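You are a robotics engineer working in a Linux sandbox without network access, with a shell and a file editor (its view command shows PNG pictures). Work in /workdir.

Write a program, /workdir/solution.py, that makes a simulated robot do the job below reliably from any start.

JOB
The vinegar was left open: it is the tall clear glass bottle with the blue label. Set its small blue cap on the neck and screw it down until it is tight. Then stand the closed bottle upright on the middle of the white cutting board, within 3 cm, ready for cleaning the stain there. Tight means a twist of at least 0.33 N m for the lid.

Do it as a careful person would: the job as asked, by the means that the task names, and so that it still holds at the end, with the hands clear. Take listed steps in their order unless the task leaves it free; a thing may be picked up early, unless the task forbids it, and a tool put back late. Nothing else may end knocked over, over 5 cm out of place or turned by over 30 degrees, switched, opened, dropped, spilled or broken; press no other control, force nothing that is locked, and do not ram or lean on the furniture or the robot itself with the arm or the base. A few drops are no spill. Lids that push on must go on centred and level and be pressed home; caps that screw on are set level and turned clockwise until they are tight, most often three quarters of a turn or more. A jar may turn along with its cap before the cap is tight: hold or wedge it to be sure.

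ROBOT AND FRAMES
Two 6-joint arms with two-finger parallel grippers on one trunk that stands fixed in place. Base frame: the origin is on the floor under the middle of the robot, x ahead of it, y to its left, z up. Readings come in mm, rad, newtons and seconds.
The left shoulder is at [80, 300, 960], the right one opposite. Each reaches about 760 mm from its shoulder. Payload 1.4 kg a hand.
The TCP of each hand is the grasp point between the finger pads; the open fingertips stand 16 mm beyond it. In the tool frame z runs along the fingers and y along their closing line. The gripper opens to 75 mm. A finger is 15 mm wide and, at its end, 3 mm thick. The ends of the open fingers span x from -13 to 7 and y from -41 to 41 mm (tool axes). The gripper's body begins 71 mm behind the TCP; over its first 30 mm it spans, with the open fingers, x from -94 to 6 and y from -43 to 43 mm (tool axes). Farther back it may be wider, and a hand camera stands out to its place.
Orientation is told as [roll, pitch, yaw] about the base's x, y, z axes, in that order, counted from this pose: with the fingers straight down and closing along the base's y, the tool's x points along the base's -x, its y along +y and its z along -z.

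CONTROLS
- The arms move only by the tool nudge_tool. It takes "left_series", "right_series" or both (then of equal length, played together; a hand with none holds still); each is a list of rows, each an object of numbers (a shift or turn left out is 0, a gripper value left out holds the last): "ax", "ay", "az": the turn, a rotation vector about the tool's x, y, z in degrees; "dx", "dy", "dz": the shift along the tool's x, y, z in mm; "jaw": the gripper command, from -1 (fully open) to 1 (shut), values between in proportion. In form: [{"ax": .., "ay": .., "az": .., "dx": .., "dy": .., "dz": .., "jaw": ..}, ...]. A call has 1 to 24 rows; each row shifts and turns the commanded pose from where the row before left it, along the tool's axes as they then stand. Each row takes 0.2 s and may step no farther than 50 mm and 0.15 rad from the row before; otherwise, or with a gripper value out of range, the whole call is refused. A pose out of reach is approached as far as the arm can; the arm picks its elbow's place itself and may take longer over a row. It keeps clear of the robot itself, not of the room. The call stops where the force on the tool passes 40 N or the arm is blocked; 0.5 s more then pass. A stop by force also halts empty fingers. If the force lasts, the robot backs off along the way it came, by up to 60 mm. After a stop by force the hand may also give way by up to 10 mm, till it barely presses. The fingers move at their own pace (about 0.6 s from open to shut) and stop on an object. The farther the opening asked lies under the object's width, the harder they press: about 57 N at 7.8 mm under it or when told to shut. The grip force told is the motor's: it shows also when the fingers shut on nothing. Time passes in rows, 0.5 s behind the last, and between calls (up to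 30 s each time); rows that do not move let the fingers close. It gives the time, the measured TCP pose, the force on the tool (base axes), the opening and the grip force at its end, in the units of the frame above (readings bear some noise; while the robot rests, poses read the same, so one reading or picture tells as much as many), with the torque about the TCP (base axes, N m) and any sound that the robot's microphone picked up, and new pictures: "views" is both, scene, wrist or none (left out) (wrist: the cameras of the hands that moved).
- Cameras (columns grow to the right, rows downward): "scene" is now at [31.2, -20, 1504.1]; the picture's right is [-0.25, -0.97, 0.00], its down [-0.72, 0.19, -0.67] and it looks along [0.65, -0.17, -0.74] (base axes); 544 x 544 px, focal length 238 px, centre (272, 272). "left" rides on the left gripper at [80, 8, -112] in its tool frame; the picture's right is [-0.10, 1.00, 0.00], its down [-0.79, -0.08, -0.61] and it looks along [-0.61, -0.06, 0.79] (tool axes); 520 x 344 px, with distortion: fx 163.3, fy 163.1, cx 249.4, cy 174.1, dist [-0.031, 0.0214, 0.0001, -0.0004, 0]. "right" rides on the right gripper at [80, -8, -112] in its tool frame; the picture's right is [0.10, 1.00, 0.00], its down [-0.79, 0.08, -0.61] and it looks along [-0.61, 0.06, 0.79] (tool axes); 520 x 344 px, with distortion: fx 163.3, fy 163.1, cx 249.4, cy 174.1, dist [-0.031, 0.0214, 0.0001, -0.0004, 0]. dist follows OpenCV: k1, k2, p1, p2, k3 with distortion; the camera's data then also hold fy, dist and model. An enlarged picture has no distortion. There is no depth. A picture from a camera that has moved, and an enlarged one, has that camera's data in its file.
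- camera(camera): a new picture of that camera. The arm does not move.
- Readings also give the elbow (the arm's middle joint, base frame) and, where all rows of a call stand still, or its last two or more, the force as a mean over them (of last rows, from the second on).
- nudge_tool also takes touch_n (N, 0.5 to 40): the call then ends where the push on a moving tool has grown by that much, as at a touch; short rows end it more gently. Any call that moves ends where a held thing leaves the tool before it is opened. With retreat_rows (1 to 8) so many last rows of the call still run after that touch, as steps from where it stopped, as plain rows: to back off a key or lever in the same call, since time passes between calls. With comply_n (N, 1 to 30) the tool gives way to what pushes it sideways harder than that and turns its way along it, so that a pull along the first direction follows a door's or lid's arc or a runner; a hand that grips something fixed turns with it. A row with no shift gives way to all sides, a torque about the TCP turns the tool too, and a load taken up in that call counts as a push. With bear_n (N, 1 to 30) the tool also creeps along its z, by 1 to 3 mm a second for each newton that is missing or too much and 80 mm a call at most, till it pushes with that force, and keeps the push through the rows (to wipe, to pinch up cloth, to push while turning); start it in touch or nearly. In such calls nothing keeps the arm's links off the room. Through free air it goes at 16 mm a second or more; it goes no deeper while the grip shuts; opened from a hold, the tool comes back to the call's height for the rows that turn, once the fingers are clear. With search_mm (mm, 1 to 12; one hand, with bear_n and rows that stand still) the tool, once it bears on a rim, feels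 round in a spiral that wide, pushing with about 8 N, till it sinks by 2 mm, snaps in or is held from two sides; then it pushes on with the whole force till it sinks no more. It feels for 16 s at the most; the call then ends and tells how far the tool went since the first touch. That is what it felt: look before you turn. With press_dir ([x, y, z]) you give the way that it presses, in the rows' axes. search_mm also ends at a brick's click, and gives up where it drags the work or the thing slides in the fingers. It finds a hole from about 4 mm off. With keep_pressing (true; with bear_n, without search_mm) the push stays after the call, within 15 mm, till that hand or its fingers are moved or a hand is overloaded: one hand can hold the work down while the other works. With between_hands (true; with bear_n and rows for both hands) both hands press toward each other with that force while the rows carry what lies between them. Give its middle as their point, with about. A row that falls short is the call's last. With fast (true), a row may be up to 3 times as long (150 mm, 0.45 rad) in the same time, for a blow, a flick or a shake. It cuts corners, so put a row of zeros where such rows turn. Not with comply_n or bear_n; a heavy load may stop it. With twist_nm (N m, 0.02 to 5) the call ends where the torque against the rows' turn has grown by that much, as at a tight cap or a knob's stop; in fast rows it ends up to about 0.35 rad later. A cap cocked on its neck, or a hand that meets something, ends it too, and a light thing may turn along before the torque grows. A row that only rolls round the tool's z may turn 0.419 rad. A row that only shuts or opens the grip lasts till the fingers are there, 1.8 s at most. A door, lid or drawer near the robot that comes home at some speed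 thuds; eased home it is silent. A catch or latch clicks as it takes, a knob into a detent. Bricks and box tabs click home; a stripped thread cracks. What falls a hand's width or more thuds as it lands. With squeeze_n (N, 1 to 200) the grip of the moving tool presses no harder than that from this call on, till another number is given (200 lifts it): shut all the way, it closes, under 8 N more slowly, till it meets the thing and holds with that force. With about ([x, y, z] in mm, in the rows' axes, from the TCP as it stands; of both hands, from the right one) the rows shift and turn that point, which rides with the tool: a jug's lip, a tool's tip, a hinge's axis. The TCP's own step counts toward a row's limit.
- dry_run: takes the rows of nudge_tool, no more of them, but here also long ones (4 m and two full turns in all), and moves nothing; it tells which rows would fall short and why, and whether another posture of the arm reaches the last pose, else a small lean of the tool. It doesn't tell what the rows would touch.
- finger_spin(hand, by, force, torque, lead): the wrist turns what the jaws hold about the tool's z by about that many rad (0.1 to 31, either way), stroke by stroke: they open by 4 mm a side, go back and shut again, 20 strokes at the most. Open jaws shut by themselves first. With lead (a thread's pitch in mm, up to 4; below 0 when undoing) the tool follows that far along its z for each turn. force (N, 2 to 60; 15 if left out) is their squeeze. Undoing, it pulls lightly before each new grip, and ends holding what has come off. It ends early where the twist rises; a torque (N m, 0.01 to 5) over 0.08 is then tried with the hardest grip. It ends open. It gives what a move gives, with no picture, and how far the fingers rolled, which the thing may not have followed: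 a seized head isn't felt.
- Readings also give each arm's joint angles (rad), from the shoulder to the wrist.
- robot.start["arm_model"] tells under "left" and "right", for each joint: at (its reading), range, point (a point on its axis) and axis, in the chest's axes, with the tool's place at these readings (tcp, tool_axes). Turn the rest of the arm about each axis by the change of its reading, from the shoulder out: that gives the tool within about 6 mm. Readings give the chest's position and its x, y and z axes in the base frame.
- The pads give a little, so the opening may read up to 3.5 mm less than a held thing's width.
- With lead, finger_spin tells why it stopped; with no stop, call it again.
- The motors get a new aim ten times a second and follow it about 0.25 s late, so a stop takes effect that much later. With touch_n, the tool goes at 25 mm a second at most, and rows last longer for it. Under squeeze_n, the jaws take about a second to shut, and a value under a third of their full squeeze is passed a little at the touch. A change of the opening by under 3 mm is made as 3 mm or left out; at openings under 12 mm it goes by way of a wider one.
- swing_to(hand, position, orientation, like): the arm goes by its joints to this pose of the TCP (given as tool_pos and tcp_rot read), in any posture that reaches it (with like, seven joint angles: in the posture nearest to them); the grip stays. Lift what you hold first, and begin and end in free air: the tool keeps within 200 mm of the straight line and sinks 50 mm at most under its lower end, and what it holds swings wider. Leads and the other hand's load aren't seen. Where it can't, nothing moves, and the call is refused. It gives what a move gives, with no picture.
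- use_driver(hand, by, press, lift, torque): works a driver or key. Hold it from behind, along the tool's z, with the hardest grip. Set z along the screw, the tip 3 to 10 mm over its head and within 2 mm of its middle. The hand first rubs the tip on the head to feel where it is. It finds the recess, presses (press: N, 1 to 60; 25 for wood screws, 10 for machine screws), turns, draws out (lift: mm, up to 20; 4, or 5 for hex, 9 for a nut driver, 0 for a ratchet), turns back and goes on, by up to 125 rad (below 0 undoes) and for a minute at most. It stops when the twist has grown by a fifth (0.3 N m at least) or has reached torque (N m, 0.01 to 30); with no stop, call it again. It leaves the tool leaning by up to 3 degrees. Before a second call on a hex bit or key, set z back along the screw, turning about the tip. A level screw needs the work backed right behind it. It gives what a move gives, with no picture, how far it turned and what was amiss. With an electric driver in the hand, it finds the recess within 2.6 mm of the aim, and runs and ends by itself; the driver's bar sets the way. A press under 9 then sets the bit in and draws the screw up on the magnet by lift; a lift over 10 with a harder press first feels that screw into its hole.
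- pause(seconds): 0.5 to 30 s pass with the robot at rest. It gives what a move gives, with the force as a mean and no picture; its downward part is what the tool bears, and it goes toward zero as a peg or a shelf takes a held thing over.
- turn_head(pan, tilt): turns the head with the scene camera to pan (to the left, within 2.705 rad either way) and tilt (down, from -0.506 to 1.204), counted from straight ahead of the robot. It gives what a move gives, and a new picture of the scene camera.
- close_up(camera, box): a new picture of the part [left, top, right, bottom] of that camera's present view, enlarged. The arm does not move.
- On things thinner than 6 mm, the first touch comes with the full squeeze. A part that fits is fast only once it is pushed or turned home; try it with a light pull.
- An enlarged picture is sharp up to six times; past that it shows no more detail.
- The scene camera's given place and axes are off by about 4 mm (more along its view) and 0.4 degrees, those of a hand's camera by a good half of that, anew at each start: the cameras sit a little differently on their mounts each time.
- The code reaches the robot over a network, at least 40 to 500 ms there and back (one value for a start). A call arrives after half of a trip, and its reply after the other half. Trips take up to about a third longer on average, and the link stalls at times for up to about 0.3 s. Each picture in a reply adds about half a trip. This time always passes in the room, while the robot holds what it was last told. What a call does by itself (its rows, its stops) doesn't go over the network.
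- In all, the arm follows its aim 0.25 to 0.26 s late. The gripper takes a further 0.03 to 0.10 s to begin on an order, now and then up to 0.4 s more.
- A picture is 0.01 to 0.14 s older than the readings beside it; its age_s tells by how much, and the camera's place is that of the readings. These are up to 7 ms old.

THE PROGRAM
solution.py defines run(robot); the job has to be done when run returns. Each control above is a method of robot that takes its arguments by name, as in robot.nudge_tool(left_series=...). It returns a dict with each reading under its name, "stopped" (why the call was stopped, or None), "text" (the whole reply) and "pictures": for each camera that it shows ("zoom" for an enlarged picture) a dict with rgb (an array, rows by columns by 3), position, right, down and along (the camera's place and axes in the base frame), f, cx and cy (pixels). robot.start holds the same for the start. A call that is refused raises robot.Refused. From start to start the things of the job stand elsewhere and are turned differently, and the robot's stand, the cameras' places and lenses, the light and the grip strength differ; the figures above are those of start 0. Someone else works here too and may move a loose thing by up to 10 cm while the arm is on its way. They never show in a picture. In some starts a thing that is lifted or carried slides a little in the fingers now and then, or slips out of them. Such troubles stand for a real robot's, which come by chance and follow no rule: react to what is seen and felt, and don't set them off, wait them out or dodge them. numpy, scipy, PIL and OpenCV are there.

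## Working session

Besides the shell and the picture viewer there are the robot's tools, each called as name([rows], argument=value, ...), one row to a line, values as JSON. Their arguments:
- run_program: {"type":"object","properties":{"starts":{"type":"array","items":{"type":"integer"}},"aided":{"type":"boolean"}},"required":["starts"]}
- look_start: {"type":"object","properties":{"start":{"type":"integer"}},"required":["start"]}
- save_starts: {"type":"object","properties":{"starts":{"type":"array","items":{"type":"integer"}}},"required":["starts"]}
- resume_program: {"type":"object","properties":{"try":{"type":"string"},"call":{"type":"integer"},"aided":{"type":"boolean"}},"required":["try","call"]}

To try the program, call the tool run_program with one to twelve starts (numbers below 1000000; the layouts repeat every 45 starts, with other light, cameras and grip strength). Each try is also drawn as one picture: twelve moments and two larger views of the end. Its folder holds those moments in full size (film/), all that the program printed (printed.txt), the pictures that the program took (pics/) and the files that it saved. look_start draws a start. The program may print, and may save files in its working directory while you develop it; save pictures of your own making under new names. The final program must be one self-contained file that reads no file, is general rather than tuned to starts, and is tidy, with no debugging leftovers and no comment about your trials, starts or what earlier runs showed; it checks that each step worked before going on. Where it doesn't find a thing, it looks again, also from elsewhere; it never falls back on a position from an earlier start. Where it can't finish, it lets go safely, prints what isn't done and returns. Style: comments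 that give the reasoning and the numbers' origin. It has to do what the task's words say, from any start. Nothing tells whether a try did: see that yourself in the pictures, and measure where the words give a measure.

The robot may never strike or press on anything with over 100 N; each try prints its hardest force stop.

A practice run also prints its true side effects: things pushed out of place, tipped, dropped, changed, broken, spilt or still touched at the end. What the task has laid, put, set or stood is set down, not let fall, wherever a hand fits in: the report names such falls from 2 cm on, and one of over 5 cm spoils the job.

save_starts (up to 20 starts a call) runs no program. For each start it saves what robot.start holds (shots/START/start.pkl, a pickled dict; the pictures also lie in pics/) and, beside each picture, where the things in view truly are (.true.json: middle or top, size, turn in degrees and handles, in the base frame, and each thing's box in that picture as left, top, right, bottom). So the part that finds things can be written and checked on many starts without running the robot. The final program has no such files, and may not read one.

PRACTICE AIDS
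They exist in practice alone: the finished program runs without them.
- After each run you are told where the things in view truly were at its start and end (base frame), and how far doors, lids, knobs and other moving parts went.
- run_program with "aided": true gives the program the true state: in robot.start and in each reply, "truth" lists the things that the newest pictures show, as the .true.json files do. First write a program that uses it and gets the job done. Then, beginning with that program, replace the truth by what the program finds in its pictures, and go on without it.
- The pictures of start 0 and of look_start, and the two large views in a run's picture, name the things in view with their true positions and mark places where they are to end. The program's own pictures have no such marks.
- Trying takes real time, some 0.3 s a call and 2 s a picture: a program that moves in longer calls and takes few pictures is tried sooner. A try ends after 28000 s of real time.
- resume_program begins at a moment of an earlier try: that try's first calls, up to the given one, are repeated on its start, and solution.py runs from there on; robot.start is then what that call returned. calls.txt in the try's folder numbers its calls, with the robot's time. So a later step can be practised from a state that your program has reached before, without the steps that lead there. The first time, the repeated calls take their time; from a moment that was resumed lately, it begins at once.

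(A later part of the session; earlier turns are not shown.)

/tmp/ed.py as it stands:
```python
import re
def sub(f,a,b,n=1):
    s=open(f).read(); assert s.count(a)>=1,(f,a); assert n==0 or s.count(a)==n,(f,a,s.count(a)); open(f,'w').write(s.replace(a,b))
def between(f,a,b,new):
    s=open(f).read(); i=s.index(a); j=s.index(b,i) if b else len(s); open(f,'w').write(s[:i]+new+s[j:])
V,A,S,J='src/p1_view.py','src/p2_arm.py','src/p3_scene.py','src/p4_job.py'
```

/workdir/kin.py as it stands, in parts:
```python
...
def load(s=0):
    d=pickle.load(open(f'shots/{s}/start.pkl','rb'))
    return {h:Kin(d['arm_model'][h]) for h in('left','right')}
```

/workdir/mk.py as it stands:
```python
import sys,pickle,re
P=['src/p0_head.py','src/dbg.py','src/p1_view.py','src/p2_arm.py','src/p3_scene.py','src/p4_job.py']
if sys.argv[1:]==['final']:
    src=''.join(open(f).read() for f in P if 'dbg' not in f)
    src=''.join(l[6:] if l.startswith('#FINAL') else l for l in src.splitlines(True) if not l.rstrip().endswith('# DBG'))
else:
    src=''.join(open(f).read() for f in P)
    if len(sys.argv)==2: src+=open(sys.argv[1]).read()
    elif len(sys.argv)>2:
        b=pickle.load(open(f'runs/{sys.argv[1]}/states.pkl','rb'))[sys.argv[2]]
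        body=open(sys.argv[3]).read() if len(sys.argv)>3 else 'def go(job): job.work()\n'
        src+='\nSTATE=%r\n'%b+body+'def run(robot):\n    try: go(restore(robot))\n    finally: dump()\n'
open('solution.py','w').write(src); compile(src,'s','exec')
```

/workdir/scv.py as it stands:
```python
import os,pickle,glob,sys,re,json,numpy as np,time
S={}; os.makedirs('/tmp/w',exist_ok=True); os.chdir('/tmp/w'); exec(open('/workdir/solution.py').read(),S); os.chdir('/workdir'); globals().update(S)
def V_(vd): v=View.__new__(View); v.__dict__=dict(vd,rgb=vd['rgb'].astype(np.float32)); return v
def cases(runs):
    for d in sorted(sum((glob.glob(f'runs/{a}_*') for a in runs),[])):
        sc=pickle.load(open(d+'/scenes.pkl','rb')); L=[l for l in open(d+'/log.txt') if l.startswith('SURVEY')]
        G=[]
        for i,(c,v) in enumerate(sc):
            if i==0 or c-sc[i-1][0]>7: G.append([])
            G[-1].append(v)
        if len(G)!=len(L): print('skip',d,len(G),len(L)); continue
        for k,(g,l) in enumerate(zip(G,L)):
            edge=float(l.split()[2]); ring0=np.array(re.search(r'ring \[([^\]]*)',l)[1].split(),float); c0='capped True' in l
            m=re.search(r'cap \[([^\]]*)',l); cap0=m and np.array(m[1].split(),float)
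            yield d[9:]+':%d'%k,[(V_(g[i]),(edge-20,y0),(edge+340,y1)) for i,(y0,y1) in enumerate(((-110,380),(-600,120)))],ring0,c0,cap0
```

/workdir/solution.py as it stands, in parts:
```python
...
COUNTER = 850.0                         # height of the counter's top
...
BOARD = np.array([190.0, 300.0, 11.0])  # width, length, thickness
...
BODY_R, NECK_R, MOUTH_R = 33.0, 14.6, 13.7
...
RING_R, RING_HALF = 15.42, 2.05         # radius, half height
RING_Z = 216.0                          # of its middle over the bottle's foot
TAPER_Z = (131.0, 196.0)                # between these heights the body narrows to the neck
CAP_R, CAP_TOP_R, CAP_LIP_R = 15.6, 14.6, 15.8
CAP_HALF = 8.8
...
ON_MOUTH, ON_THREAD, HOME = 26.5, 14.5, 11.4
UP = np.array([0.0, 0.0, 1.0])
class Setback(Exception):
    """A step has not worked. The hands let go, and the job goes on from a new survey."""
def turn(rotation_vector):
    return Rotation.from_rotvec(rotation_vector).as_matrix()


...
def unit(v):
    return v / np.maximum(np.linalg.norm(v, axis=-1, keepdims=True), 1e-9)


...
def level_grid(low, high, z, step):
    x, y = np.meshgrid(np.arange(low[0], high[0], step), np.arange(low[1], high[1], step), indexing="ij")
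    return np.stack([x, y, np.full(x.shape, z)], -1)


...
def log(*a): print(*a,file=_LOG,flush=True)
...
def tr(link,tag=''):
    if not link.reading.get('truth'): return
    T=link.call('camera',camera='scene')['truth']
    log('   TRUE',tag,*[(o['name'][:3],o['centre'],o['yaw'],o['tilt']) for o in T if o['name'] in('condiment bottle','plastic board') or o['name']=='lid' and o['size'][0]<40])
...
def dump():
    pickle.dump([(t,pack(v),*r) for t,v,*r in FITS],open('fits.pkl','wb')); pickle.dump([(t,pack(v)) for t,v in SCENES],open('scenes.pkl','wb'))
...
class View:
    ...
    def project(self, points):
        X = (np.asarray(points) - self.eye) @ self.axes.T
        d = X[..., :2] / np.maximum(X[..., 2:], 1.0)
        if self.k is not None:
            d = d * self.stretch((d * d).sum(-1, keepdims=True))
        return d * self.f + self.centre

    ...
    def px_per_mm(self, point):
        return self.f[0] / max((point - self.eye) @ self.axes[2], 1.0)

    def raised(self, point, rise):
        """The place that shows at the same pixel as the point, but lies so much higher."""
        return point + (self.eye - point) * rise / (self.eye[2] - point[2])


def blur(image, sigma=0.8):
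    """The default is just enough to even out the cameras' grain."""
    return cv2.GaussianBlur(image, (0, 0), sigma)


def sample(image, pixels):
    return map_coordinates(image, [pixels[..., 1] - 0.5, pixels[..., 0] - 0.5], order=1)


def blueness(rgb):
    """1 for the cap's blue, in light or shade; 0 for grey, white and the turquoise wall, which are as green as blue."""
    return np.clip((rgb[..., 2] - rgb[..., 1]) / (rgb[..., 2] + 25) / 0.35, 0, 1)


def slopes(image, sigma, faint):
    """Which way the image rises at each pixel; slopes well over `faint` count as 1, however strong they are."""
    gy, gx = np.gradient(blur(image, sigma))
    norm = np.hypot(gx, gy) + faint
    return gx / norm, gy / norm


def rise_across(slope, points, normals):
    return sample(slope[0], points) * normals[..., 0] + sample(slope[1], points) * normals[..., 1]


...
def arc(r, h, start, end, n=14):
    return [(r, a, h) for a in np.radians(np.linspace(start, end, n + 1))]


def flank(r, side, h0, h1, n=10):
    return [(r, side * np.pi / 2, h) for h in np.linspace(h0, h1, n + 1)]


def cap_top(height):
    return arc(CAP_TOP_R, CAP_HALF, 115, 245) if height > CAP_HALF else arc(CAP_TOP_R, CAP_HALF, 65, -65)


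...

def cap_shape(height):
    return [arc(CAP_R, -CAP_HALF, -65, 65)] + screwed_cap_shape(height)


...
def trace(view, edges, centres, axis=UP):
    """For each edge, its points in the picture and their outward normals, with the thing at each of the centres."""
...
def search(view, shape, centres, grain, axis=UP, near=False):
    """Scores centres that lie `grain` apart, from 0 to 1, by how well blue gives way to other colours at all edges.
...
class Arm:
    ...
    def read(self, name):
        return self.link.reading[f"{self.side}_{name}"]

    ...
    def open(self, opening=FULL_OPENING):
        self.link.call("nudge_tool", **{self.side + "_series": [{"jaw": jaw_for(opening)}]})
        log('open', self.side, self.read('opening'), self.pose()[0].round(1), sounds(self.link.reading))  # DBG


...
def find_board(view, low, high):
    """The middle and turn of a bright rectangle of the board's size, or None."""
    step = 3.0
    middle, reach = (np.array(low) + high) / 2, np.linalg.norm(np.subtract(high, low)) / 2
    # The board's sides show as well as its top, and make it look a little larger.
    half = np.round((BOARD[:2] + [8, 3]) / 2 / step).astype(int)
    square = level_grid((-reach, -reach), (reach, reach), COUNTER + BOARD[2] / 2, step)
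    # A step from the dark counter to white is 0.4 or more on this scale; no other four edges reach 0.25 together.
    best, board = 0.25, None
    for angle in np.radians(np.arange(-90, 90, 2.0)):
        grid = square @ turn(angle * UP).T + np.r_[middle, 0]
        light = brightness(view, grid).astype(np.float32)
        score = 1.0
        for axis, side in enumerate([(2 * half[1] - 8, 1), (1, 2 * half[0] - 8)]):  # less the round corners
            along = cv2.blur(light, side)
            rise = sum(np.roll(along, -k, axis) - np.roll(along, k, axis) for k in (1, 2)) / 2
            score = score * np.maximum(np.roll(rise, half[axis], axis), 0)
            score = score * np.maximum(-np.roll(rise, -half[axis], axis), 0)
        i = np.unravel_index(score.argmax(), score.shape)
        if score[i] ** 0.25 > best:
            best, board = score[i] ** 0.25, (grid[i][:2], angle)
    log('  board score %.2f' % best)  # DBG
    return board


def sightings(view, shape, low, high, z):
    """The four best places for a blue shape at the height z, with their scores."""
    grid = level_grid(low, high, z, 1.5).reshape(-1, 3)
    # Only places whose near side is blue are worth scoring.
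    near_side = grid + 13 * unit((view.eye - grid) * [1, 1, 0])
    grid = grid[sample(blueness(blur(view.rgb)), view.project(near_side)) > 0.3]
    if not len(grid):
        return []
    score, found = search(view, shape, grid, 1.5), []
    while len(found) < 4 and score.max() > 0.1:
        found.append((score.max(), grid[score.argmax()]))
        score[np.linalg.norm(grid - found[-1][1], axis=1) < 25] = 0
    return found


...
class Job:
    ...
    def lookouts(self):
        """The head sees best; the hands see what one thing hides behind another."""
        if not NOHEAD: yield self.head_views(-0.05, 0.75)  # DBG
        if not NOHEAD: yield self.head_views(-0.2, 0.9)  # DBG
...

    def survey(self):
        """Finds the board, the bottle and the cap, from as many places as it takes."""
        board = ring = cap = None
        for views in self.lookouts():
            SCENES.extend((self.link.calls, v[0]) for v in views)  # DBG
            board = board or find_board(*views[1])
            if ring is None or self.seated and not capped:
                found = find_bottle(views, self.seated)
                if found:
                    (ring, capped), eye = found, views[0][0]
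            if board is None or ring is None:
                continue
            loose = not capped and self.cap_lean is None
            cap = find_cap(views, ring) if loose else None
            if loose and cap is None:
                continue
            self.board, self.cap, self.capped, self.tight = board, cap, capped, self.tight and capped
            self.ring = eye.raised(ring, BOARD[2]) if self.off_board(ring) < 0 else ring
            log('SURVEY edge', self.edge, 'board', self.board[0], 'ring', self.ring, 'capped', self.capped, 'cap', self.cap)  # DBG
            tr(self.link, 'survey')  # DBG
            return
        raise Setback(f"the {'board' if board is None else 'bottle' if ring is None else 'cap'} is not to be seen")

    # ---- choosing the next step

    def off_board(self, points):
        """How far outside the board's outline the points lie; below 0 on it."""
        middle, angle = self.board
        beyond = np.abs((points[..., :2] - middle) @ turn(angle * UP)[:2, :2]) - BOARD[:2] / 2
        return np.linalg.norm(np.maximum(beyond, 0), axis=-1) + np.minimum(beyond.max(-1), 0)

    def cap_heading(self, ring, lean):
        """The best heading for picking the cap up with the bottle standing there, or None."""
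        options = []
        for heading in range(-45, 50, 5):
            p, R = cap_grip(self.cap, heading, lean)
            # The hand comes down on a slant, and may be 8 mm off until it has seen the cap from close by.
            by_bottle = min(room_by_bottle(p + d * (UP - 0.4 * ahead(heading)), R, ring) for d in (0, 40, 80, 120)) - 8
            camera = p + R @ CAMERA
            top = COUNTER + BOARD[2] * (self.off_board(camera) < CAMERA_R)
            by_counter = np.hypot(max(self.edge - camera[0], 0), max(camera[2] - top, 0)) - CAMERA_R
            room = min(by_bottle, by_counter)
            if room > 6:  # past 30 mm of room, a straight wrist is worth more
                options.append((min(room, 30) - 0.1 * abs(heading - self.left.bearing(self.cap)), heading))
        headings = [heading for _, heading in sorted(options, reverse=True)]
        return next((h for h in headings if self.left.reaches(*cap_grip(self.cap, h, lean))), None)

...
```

```bash
cd /workdir; cat > /tmp/e.py <<'EOF'
exec(open('/tmp/ed.py').read())
between(S,'def sightings(',None,'''def off_board(board, points):
    """How far outside the board's outline the points lie; below 0 on it."""
    middle, angle = board
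    beyond = np.abs((points[..., :2] - middle) @ turn(angle * UP)[:2, :2]) - BOARD[:2] / 2
    return np.linalg.norm(np.maximum(beyond, 0), axis=-1) + np.minimum(beyond.max(-1), 0)


def best_place(views, board, shape, height, weigh):
    """The best score and centre for a blue shape so high over counter or board. `weigh` adds further evidence."""
    best = 0, None
    for view, low, high in views:
        centres = level_grid(low, high, COUNTER + height, 1.5).reshape(-1, 3)
        centres[off_board(board, centres) < 0, 2] += BOARD[2]
        # Only places whose near side is blue are worth scoring.
        near_side = centres + 13 * unit((view.eye - centres) * [1, 1, 0])
        centres = centres[sample(blueness(blur(view.rgb)), view.project(near_side)) > 0.3]
        if len(centres):
            score = search(view, shape, centres, 1.5) * weigh(view, centres)
            if score.max() > best[0]:
                best = score.max(), centres[score.argmax()]
            FOUND.append((shape.__name__, centres, score))  # DBG
    log('  %s score %.2f' % (shape.__name__, best[0]))  # DBG
    return best


def solid_blue(view, centres):
    """The share of blue inside a cap's outline at each centre; print on a label does not fill it."""
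    patch = view.px_per_mm(centres.mean(0)) * level_grid((-9, -9), (10, 10), 0, 3)[..., :2].reshape(-1, 2)
    return (sample(blueness(blur(view.rgb)), view.project(centres)[:, None] + patch) > 0.4).mean(1)


def bottle_below(view, rings):
    """From 0 to 1, how clearly the flanks and the foot of an upright bottle show under each ring. Glass may be
    lighter or darker than what lies behind it, and edges that cross its outline count against it."""
    slope = slopes(np.sqrt(view.rgb.mean(2) / 255), 1.5 * view.px_per_mm(rings.mean(0)), 0.006)
    steps = np.linspace(0, 2, 21)
    radii = np.interp(steps, [0, 1, 2], [BODY_R, BODY_R, 16])
    heights = np.interp(steps, [0, 1, 2], [21, TAPER_Z[0], TAPER_Z[1] - 5]) - RING_Z
    edges = [[(r, side * np.pi / 2, h) for r, h in zip(radii, heights)] for side in (1, -1)]
    edges.append(arc(BODY_R - 1, 3 - RING_Z, -60, 60, 8))
    shows = [(rise_across(slope, u, n) ** 2 - rise_across(slope, u, n[..., ::-1] * [1, -1]) ** 2).mean(1)
             for u, n in trace(view, edges, rings)]
    return np.maximum(np.mean(shows, 0), 0)


def find_bottle(views, board, may_be_capped):
    """The middle of the ring and whether the cap is on, or None."""
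    score, ring = best_place(views, board, ring_shape, RING_Z, bottle_below)
    capped = False
    if may_be_capped:
        cap_score, cap = best_place(views, board, closed_top_shape, RING_Z + HOME,
                                    lambda view, caps: solid_blue(view, caps) * bottle_below(view, caps - HOME * UP))
        # A closed bottle shows most of its ring too, but an open one has nothing solid blue over it.
        if cap_score > 0.7 * score:
            score, ring, capped = cap_score, cap - HOME * UP, True
    # A clear sight scores 0.5, and half of that where the top merges with a blue thing behind it. Other blue things
    # have no bottle's outline under them and stay near 0.1.
    return (ring, capped) if score > 0.18 else None


def find_cap(views, board, ring):
    """The middle of the loose cap, or None."""
    def weigh(view, caps):
        # What shows where the bottle's body is, is its blue label.
        sights = np.linspace(caps, view.raised(caps, TAPER_Z[0]), 30)
        return solid_blue(view, caps) * (np.linalg.norm((sights - ring)[..., :2], axis=-1).min(0) > BODY_R + 7)

    score, cap = best_place(views, board, cap_shape, CAP_HALF, weigh)
    # A clear sight scores 0.7. Part of a larger blue thing, such as the mug, matches two of the four edges at best.
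    return cap if score > 0.55 else None


''')
sub(S,"    # A step from the dark counter to white is 0.4 or more on this scale; no other four edges reach 0.25 together.\n    best, board = 0.25, None","    # The step from the dark counter to white is about 0.4 on this scale; half of it on all four sides will do.\n    best, board = 0.2, None")
sub(V,'''    def raised(self, point, rise):
        """The place that shows at the same pixel as the point, but lies so much higher."""
        return point + (self.eye - point) * rise / (self.eye[2] - point[2])
''','''    def raised(self, points, rise):
        """The places that show at the same pixels as the points, but lie so much higher."""
        return points + (self.eye - points) * rise / (self.eye[2] - points[..., 2:])
''')
sub(V,'''def cap_shape(height):''','''def closed_top_shape(height):
    """From afar, a screwed cap and the ring under it are one blue patch."""
    return [arc(RING_R, -HOME - RING_HALF, -65, 65), flank(CAP_R, 1, -12, 6), cap_top(height), flank(CAP_R, -1, 6, -12)]


def cap_shape(height):''')
between(J,'    def survey(self):','    def cap_heading(','''    def survey(self):
        """Finds the board, the bottle and the cap, from as many places as it takes."""
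        board = ring = None
        capped = False
        for views in self.lookouts():
            SCENES.extend((self.link.calls, v[0]) for v in views)  # DBG
            board = board or find_board(*views[1])
            if board and (ring is None or self.seated and not capped):
                ring, capped = find_bottle(views, board, self.seated) or (ring, capped)
            if ring is None:
                continue
            loose = not capped and self.cap_lean is None
            cap = find_cap(views, board, ring) if loose else None
            if cap is not None or not loose:
                self.board, self.ring, self.cap, self.capped = board, ring, cap, capped
                self.tight = self.tight and capped
                log('SURVEY edge', self.edge, 'board', self.board[0], 'ring', self.ring, 'capped', self.capped, 'cap', self.cap)  # DBG
                tr(self.link, 'survey')  # DBG
                return
        raise Setback(f"the {'board' if board is None else 'bottle' if ring is None else 'cap'} is not to be seen")

    # ---- choosing the next step

''')
s=open(J).read().replace('self.off_board(','off_board(self.board, '); open(J,'w').write(s)
EOF
python3 /tmp/e.py; python3 mk.py final; awk 'length>120{print FILENAME": "FNR": "length}' solution.py; python3 mk.py
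cat > scq.py <<'EOF'
from scv import *
out=[]
for name,views,ring0,c0,cap0 in cases(sys.argv[2:]):
    t=time.process_time(); board=find_board(*views[1]); t1=time.process_time(); FOUND.clear(); f=find_bottle(views,board,True); t2=time.process_time()
    if f is None: print(name,'NONE'); continue
    ring,capped=f; cap=find_cap(views,board,ring); t3=time.process_time()
    def top(n,c,inside): return max([s[(np.linalg.norm((C-c)[:,:2],axis=1)<30)==inside].max(initial=0) for k,C,s in FOUND if k==n]+[0])
    c=cap0 if cap0 is not None else np.zeros(3)
    out.append((name,c0,capped,np.linalg.norm(ring-ring0),top('ring_shape',ring0,True),top('closed_top_shape',ring0,True),top('ring_shape',ring0,False),top('closed_top_shape',ring0,False),top('cap_shape',c,True),top('cap_shape',c,False),-1 if cap is None or cap0 is None else np.linalg.norm(cap-cap0),t1-t,t2-t1,t3-t2))
pickle.dump(out,open(sys.argv[1],'wb'))
EOF
time (python3 scq.py /tmp/a.pkl 031 032 &  python3 scq.py /tmp/b.pkl 030 033; wait)
cat > /tmp/u.py <<'EOF'
import pickle,numpy as np
D=pickle.load(open('/tmp/a.pkl','rb'))+pickle.load(open('/tmp/b.pkl','rb')); print(len(D)); N=np.array([d[0] for d in D]); X=np.array([d[1:] for d in D],float); c=X[:,0]>0
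def show(l,v,m=None,hi=False):
    n=N if m is None else N[m]; v=v if m is None else v[m]; i=np.argsort(-v if hi else v)[:4]; print(l.ljust(16),' '.join('%.2f(%s)'%(v[k],n[k][5:]) for k in i),'med %.2f'%np.median(v))
print('wrong state',N[X[:,0]!=X[:,1]]); show('dist',X[:,2],hi=True); show('R open',X[:,3],~c); show('K closed',X[:,4],c); show('K/R closed',X[:,4]/X[:,3],c); show('K/R open',X[:,4]/X[:,3],~c,True)
show('R false',X[:,5],hi=True); show('K false',X[:,6],hi=True); show('cap',X[:,7],X[:,7]>0); show('cap false',X[:,8],hi=True); show('cap dist',X[:,9],hi=True); print('times',X[:,10:].mean(0),X[:,10:].max(0))
EOF
python3 /tmp/u.py
```

```text
189
wrong state []
dist             14.45(3:4) 12.28(37:4) 7.75(38:4) 6.64(20:4) med 1.50
R open           0.30(38:2) 0.40(15:0) 0.40(42:1) 0.41(21:1) med 0.50
K closed         0.21(40:3) 0.27(3003:3) 0.29(23:2) 0.30(30:3) med 0.51
K/R closed       1.47(40:3) 1.55(37:4) 1.56(38:4) 1.57(3:4) med 1.96
K/R open         0.22(1:1) 0.17(40:0) 0.16(3003:0) 0.15(505:2) med 0.09
R false          0.09(1111:4) 0.08(22:4) 0.08(15:2) 0.08(33:2) med 0.05
K false          0.12(37:4) 0.11(16:0) 0.10(16:2) 0.10(16:1) med 0.03
cap              0.68(505:2) 0.69(505:1) 0.70(606:1) 0.70(42:1) med 0.73
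cap false        0.53(1:1) 0.39(707:2) 0.39(25:1) 0.39(16:2) med 0.25
cap dist         2.13(22:1) 2.13(909:2) 1.51(18:0) 1.51(17:1) med -1.00
times [1.22834294 1.02431803 0.18691458] [1.49060181 1.3891364  0.34054236]
real	4m5.894s
user	7m37.706s
sys	0m5.940s
```

```bash
cd /workdir; cat > /tmp/t.py <<'EOF'
import sys; sys.path.insert(0,'/workdir')
from scv import *
import ast
for name,views,ring0,c0,cap0 in cases(sys.argv[1:]):
    if ring0[2]<1070: continue
    d=glob.glob(f'runs/03[0-2]_{name.split(":")[0]}')[0]; txt=open(d+'/log.txt').read()
    b=np.array(ast.literal_eval(re.findall(r"\('con', (\[[^\]]*\])",txt)[-1])); p=np.array(ast.literal_eval(re.findall(r"\('pla', (\[[^\]]*\])",txt)[-1]))
    board=find_board(*views[1]); ring,_=find_bottle(views,board,True)
    print(name.ljust(12),'true',(b-p)[:2],'meas',(ring[:2]-board[0]).round(0),'err %.0f'%np.linalg.norm(ring[:2]-board[0]-(b-p)[:2]))
EOF
(python3 /tmp/t.py 031 030 > /tmp/a.txt &  python3 /tmp/t.py 032 >/tmp/b.txt; wait); cat /tmp/a.txt /tmp/b.txt | paste - -
```

```text
start1:3     true [7. 0.] meas [6. 1.] err 2	start11:2    true [ 0. -2.] meas [ 1. -3.] err 2
start12:4    true [10.  5.] meas [10.  4.] err 1	start14:5    true [ 7. -2.] meas [ 6. -2.] err 1
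start15:3    true [8. 0.] meas [8. 1.] err 1	start3:4     true [-3.  1.] meas [-1.  0.] err 2
start7:3     true [3. 5.] meas [-3.  5.] err 6	start8:6     true [9. 0.] meas [14. -4.] err 7
start16:3    true [5. 4.] meas [-0.  6.] err 6	start17:3    true [-3.  0.] meas [-4.  6.] err 6
start18:3    true [ 5. -2.] meas [ 3. -1.] err 2	start20:4    true [10.  2.] meas [9. 0.] err 2
start21:3    true [5. 4.] meas [3. 5.] err 3	start22:4    true [ 1. -1.] meas [-0. -1.] err 1
start23:2    true [1. 2.] meas [0. 3.] err 2	start25:2    true [ 4. -1.] meas [2. 0.] err 3
start26:3    true [ 3. -1.] meas [4. 1.] err 2	start27:4    true [ 0. -1.] meas [ 7. -3.] err 7
start29:3    true [ 7. -1.] meas [ 5. -1.] err 2	start30:3    true [1. 5.] meas [-4.  8.] err 6
start1001:3  true [-4. -5.] meas [ 1. -7.] err 5	start2002:5  true [ 8. -2.] meas [10. -1.] err 2
start3003:3  true [5. 1.] meas [2. 3.] err 4	start33:3    true [ 4. -6.] meas [ 7. -5.] err 3
start35:3    true [5. 3.] meas [-1.  8.] err 8	start37:4    true [ 6. -5.] meas [ 6. -6.] err 1
start38:4    true [4. 1.] meas [6. 1.] err 2	start39:3    true [8. 5.] meas [7. 5.] err 1
start40:3    true [4. 6.] meas [3. 3.] err 3	start41:3    true [3. 5.] meas [-3.  7.] err 6
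start42:3    true [5. 0.] meas [ 4. -0.] err 1	start43:2    true [ 2. -2.] meas [ 4. -2.] err 2
```

run_program(starts=[82,83,85,89,93,48,56,46], aided=true)

```text
start 82: the program ran to its end; ended at 295 s after 228 calls; force stops 0; side effects: none; picture: runs/035_start82/film.png
truly, at the start (base frame, mm): condiment bottle middle [645.0, 29.0, 966.0], turned -44.0 degrees; board top [636.0, -269.0, 861.0], turned -82.0 degrees; plastic board middle [636.0, -269.0, 855.0], turned -82.0 degrees; lid middle [620.0, 130.0, 859.0], turned -90.0 degrees
truly, at the end (base frame, mm): condiment bottle middle [644.0, -265.0, 977.0], turned -78.0 degrees; board top [636.0, -269.0, 861.0], turned -82.0 degrees; plastic board middle [636.0, -269.0, 855.0], turned -82.0 degrees; lid middle [644.0, -265.0, 1088.0], turned -29.0 degrees
truly, parts that move: kettle switch turns from 0 (shut) to 14 (open) degrees: 0 at the start, 0 to 0 on the way, 0 at the end; right pot cupboard door turns from 0 (shut) to 108 (open) degrees: 0 at the start, 0 to 0 on the way, 0 at the end; top drawer unit drawer slides from 0 (shut) to 663 (open) mm: 0 at the start, 0 to 0 on the way, 0 at the end; second drawer unit drawer slides from 0 (shut) to 663 (open) mm: 0 at the start, 0 to 0 on the way, 0 at the end
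Done: the bottle is closed tight and stands on the middle of the board.

start 83: the program ran to its end; ended at 361 s after 266 calls; force stops 0; side effects: none; picture: runs/035_start83/film.png
truly, at the start (base frame, mm): condiment bottle middle [678.0, 65.0, 966.0], turned -65.0 degrees; board top [640.0, -203.0, 861.0], turned 78.0 degrees; lid middle [620.0, 230.0, 859.0], turned -90.0 degrees; plastic board middle [640.0, -203.0, 855.0], turned 78.0 degrees
truly, at the end (base frame, mm): condiment bottle middle [644.0, -207.0, 977.0], turned -90.0 degrees; board top [640.0, -203.0, 861.0], turned 78.0 degrees
truly, parts that move: top drawer unit drawer slides from 0 (shut) to 663 (open) mm: 0 at the start, 0 to 0 on the way, 0 at the end; kettle switch turns from 0 (shut) to 14 (open) degrees: 0 at the start, 0 to 0 on the way, 0 at the end; right pot cupboard door turns from 0 (shut) to 108 (open) degrees: 0 at the start, 0 to 0 on the way, 0 at the end; second drawer unit drawer slides from 0 (shut) to 663 (open) mm: 0 at the start, 0 to 0 on the way, 0 at the end
Setback: the hand's camera does not show the bottle.
Setback: the hand's camera does not show the bottle.
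Setback: the hand's camera does not show the bottle.
Done: the bottle is closed tight and stands on the middle of the board.

start 85: the program ran to its end; ended at 304 s after 231 calls; force stops 0; side effects: none; picture: runs/035_start85/film.png
truly, at the start (base frame, mm): condiment bottle middle [646.0, 90.0, 966.0], turned -72.0 degrees; board top [663.0, -240.0, 861.0], turned 88.0 degrees; lid middle [620.0, 230.0, 859.0], turned -90.0 degrees; plastic board middle [663.0, -240.0, 855.0], turned 88.0 degrees
truly, at the end (base frame, mm): condiment bottle middle [671.0, -244.0, 977.0], turned -99.0 degrees; board top [663.0, -240.0, 861.0], turned 88.0 degrees
truly, parts that move: top drawer unit drawer slides from 0 (shut) to 663 (open) mm: 0 at the start, 0 to 0 on the way, 0 at the end; kettle switch turns from 0 (shut) to 14 (open) degrees: 0 at the start, 0 to 0 on the way, 0 at the end; right pot cupboard door turns from 0 (shut) to 108 (open) degrees: 0 at the start, 0 to 0 on the way, 0 at the end; second drawer unit drawer slides from 0 (shut) to 663 (open) mm: 0 at the start, 0 to 0 on the way, 0 at the end
Done: the bottle is closed tight and stands on the middle of the board.

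start 89: the program ran to its end; ended at 343 s after 226 calls; force stops 0; side effects: none; picture: runs/035_start89/film.png
truly, at the start (base frame, mm): condiment bottle middle [701.0, 128.0, 966.0], turned 28.0 degrees; board top [623.0, -120.0, 861.0], turned 101.0 degrees; lid middle [620.0, 180.0, 859.0], turned -90.0 degrees; plastic board middle [623.0, -120.0, 855.0], turned 101.0 degrees
truly, at the end (base frame, mm): condiment bottle middle [627.0, -119.0, 977.0], turned 4.0 degrees; board top [623.0, -120.0, 861.0], turned 101.0 degrees
truly, parts that move: kettle switch turns from 0 (shut) to 14 (open) degrees: 0 at the start, 0 to 0 on the way, 0 at the end; right pot cupboard door turns from 0 (shut) to 108 (open) degrees: 0 at the start, 0 to 0 on the way, 0 at the end; top drawer unit drawer slides from 0 (shut) to 663 (open) mm: 0 at the start, 0 to 0 on the way, 0 at the end
Done: the bottle is closed tight and stands on the middle of the board.

start 93: the program ran to its end; ended at 324 s after 235 calls; force stops 0; side effects: none; picture: runs/035_start93/film.png
truly, at the start (base frame, mm): condiment bottle middle [718.0, 47.0, 966.0], turned -41.0 degrees; board top [678.0, -205.0, 861.0], turned -112.0 degrees; lid middle [670.0, 230.0, 859.0], turned -90.0 degrees; plastic board middle [678.0, -205.0, 855.0], turned -112.0 degrees
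truly, at the end (base frame, mm): condiment bottle middle [683.0, -203.0, 977.0], turned -67.0 degrees; board top [678.0, -205.0, 861.0], turned -112.0 degrees
truly, parts that move: kettle switch turns from 0 (shut) to 14 (open) degrees: 0 at the start, 0 to 0 on the way, 0 at the end; right pot cupboard door turns from 0 (shut) to 108 (open) degrees: 0 at the start, 0 to 0 on the way, 0 at the end; top drawer unit drawer slides from 0 (shut) to 663 (open) mm: 0 at the start, 0 to 0 on the way, 0 at the end; second drawer unit drawer slides from 0 (shut) to 663 (open) mm: 0 at the start, 0 to 0 on the way, 0 at the end
Done: the bottle is closed tight and stands on the middle of the board.

start 48: the program ran to its end; ended at 281 s after 233 calls; force stops 0; side effects: none; picture: runs/035_start48/film.png
truly, at the start (base frame, mm): condiment bottle middle [718.0, 47.0, 966.0], turned -41.0 degrees; board top [678.0, -205.0, 861.0], turned -112.0 degrees; lid middle [670.0, 230.0, 859.0], turned -90.0 degrees; plastic board middle [678.0, -205.0, 855.0], turned -112.0 degrees
truly, at the end (base frame, mm): condiment bottle middle [679.0, -207.0, 977.0], turned -62.0 degrees; board top [678.0, -205.0, 861.0], turned -112.0 degrees
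truly, parts that move: kettle switch turns from 0 (shut) to 14 (open) degrees: 0 at the start, 0 to 0 on the way, 0 at the end; right pot cupboard door turns from 0 (shut) to 108 (open) degrees: 0 at the start, 0 to 0 on the way, 0 at the end; top drawer unit drawer slides from 0 (shut) to 663 (open) mm: 0 at the start, 0 to 0 on the way, 0 at the end; second drawer unit drawer slides from 0 (shut) to 663 (open) mm: 0 at the start, 0 to 0 on the way, 0 at the end
Done: the bottle is closed tight and stands on the middle of the board.

start 56: the program ran to its end; ended at 276 s after 233 calls; force stops 0; side effects: none; picture: runs/035_start56/film.png
truly, at the start (base frame, mm): condiment bottle middle [598.0, 112.0, 966.0], turned -41.0 degrees; board top [610.0, -263.0, 861.0], turned 100.0 degrees; plastic board middle [610.0, -263.0, 855.0], turned 100.0 degrees; lid middle [620.0, 230.0, 859.0], turned -90.0 degrees
truly, at the end (base frame, mm): condiment bottle middle [606.0, -260.0, 977.0], turned -72.0 degrees; board top [610.0, -263.0, 861.0], turned 100.0 degrees; lid middle [606.0, -260.0, 1089.0], turned -41.0 degrees; plastic board middle [610.0, -263.0, 855.0], turned 100.0 degrees
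truly, parts that move: kettle switch turns from 0 (shut) to 14 (open) degrees: 0 at the start, 0 to 0 on the way, 0 at the end; right pot cupboard door turns from 0 (shut) to 108 (open) degrees: 0 at the start, 0 to 0 on the way, 0 at the end; top drawer unit drawer slides from 0 (shut) to 663 (open) mm: 0 at the start, 0 to 0 on the way, 0 at the end; second drawer unit drawer slides from 0 (shut) to 663 (open) mm: 0 at the start, 0 to 0 on the way, 0 at the end
Done: the bottle is closed tight and stands on the middle of the board.

start 46: the program ran to its end; ended at 459 s after 338 calls; force stops 0; side effects: vinegar bottle/cap on the floor; vinegar bottle broken; spilled 359 ml or g; something was spilt; picture: runs/035_start46/film.png
truly, at the start (base frame, mm): condiment bottle middle [546.0, 32.0, 966.0], turned -79.0 degrees; board top [588.0, -198.0, 861.0], turned -101.0 degrees; lid middle [570.0, 180.0, 859.0], turned -90.0 degrees; plastic board middle [588.0, -198.0, 855.0], turned -101.0 degrees; top drawer unit drawer middle [773.0, -340.0, 726.0], slid to 0.0 (shut 0.0, open 663.0)
truly, at the end (base frame, mm): condiment bottle middle [8325.0, -30050.0, -59926.0], turned -30.0 degrees; board top [588.0, -198.0, 861.0], turned -101.0 degrees
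truly, parts that move: top drawer unit drawer slides from 0 (shut) to 663 (open) mm: 0 at the start, 0 to 0 on the way, 0 at the end; kettle switch turns from 0 (shut) to 14 (open) degrees: 0 at the start, 0 to 0 on the way, 0 at the end; right pot cupboard door turns from 0 (shut) to 108 (open) degrees: 0 at the start, 0 to 0 on the way, 0 at the end
Setback: the bottle does not follow the hand.
Setback: stopped (right hand): the held thing left the tool; the commanded pose is now the measured one.
Setback: the bottle is not to be seen.
Setback: the bottle is not to be seen.
Setback: the bottle is not to be seen.
Setback: the bottle is not to be seen.
Setback: the bottle is not to be seen.
Setback: the bottle is not to be seen.
Not done: the bottle does not stand on the middle of the board.
```

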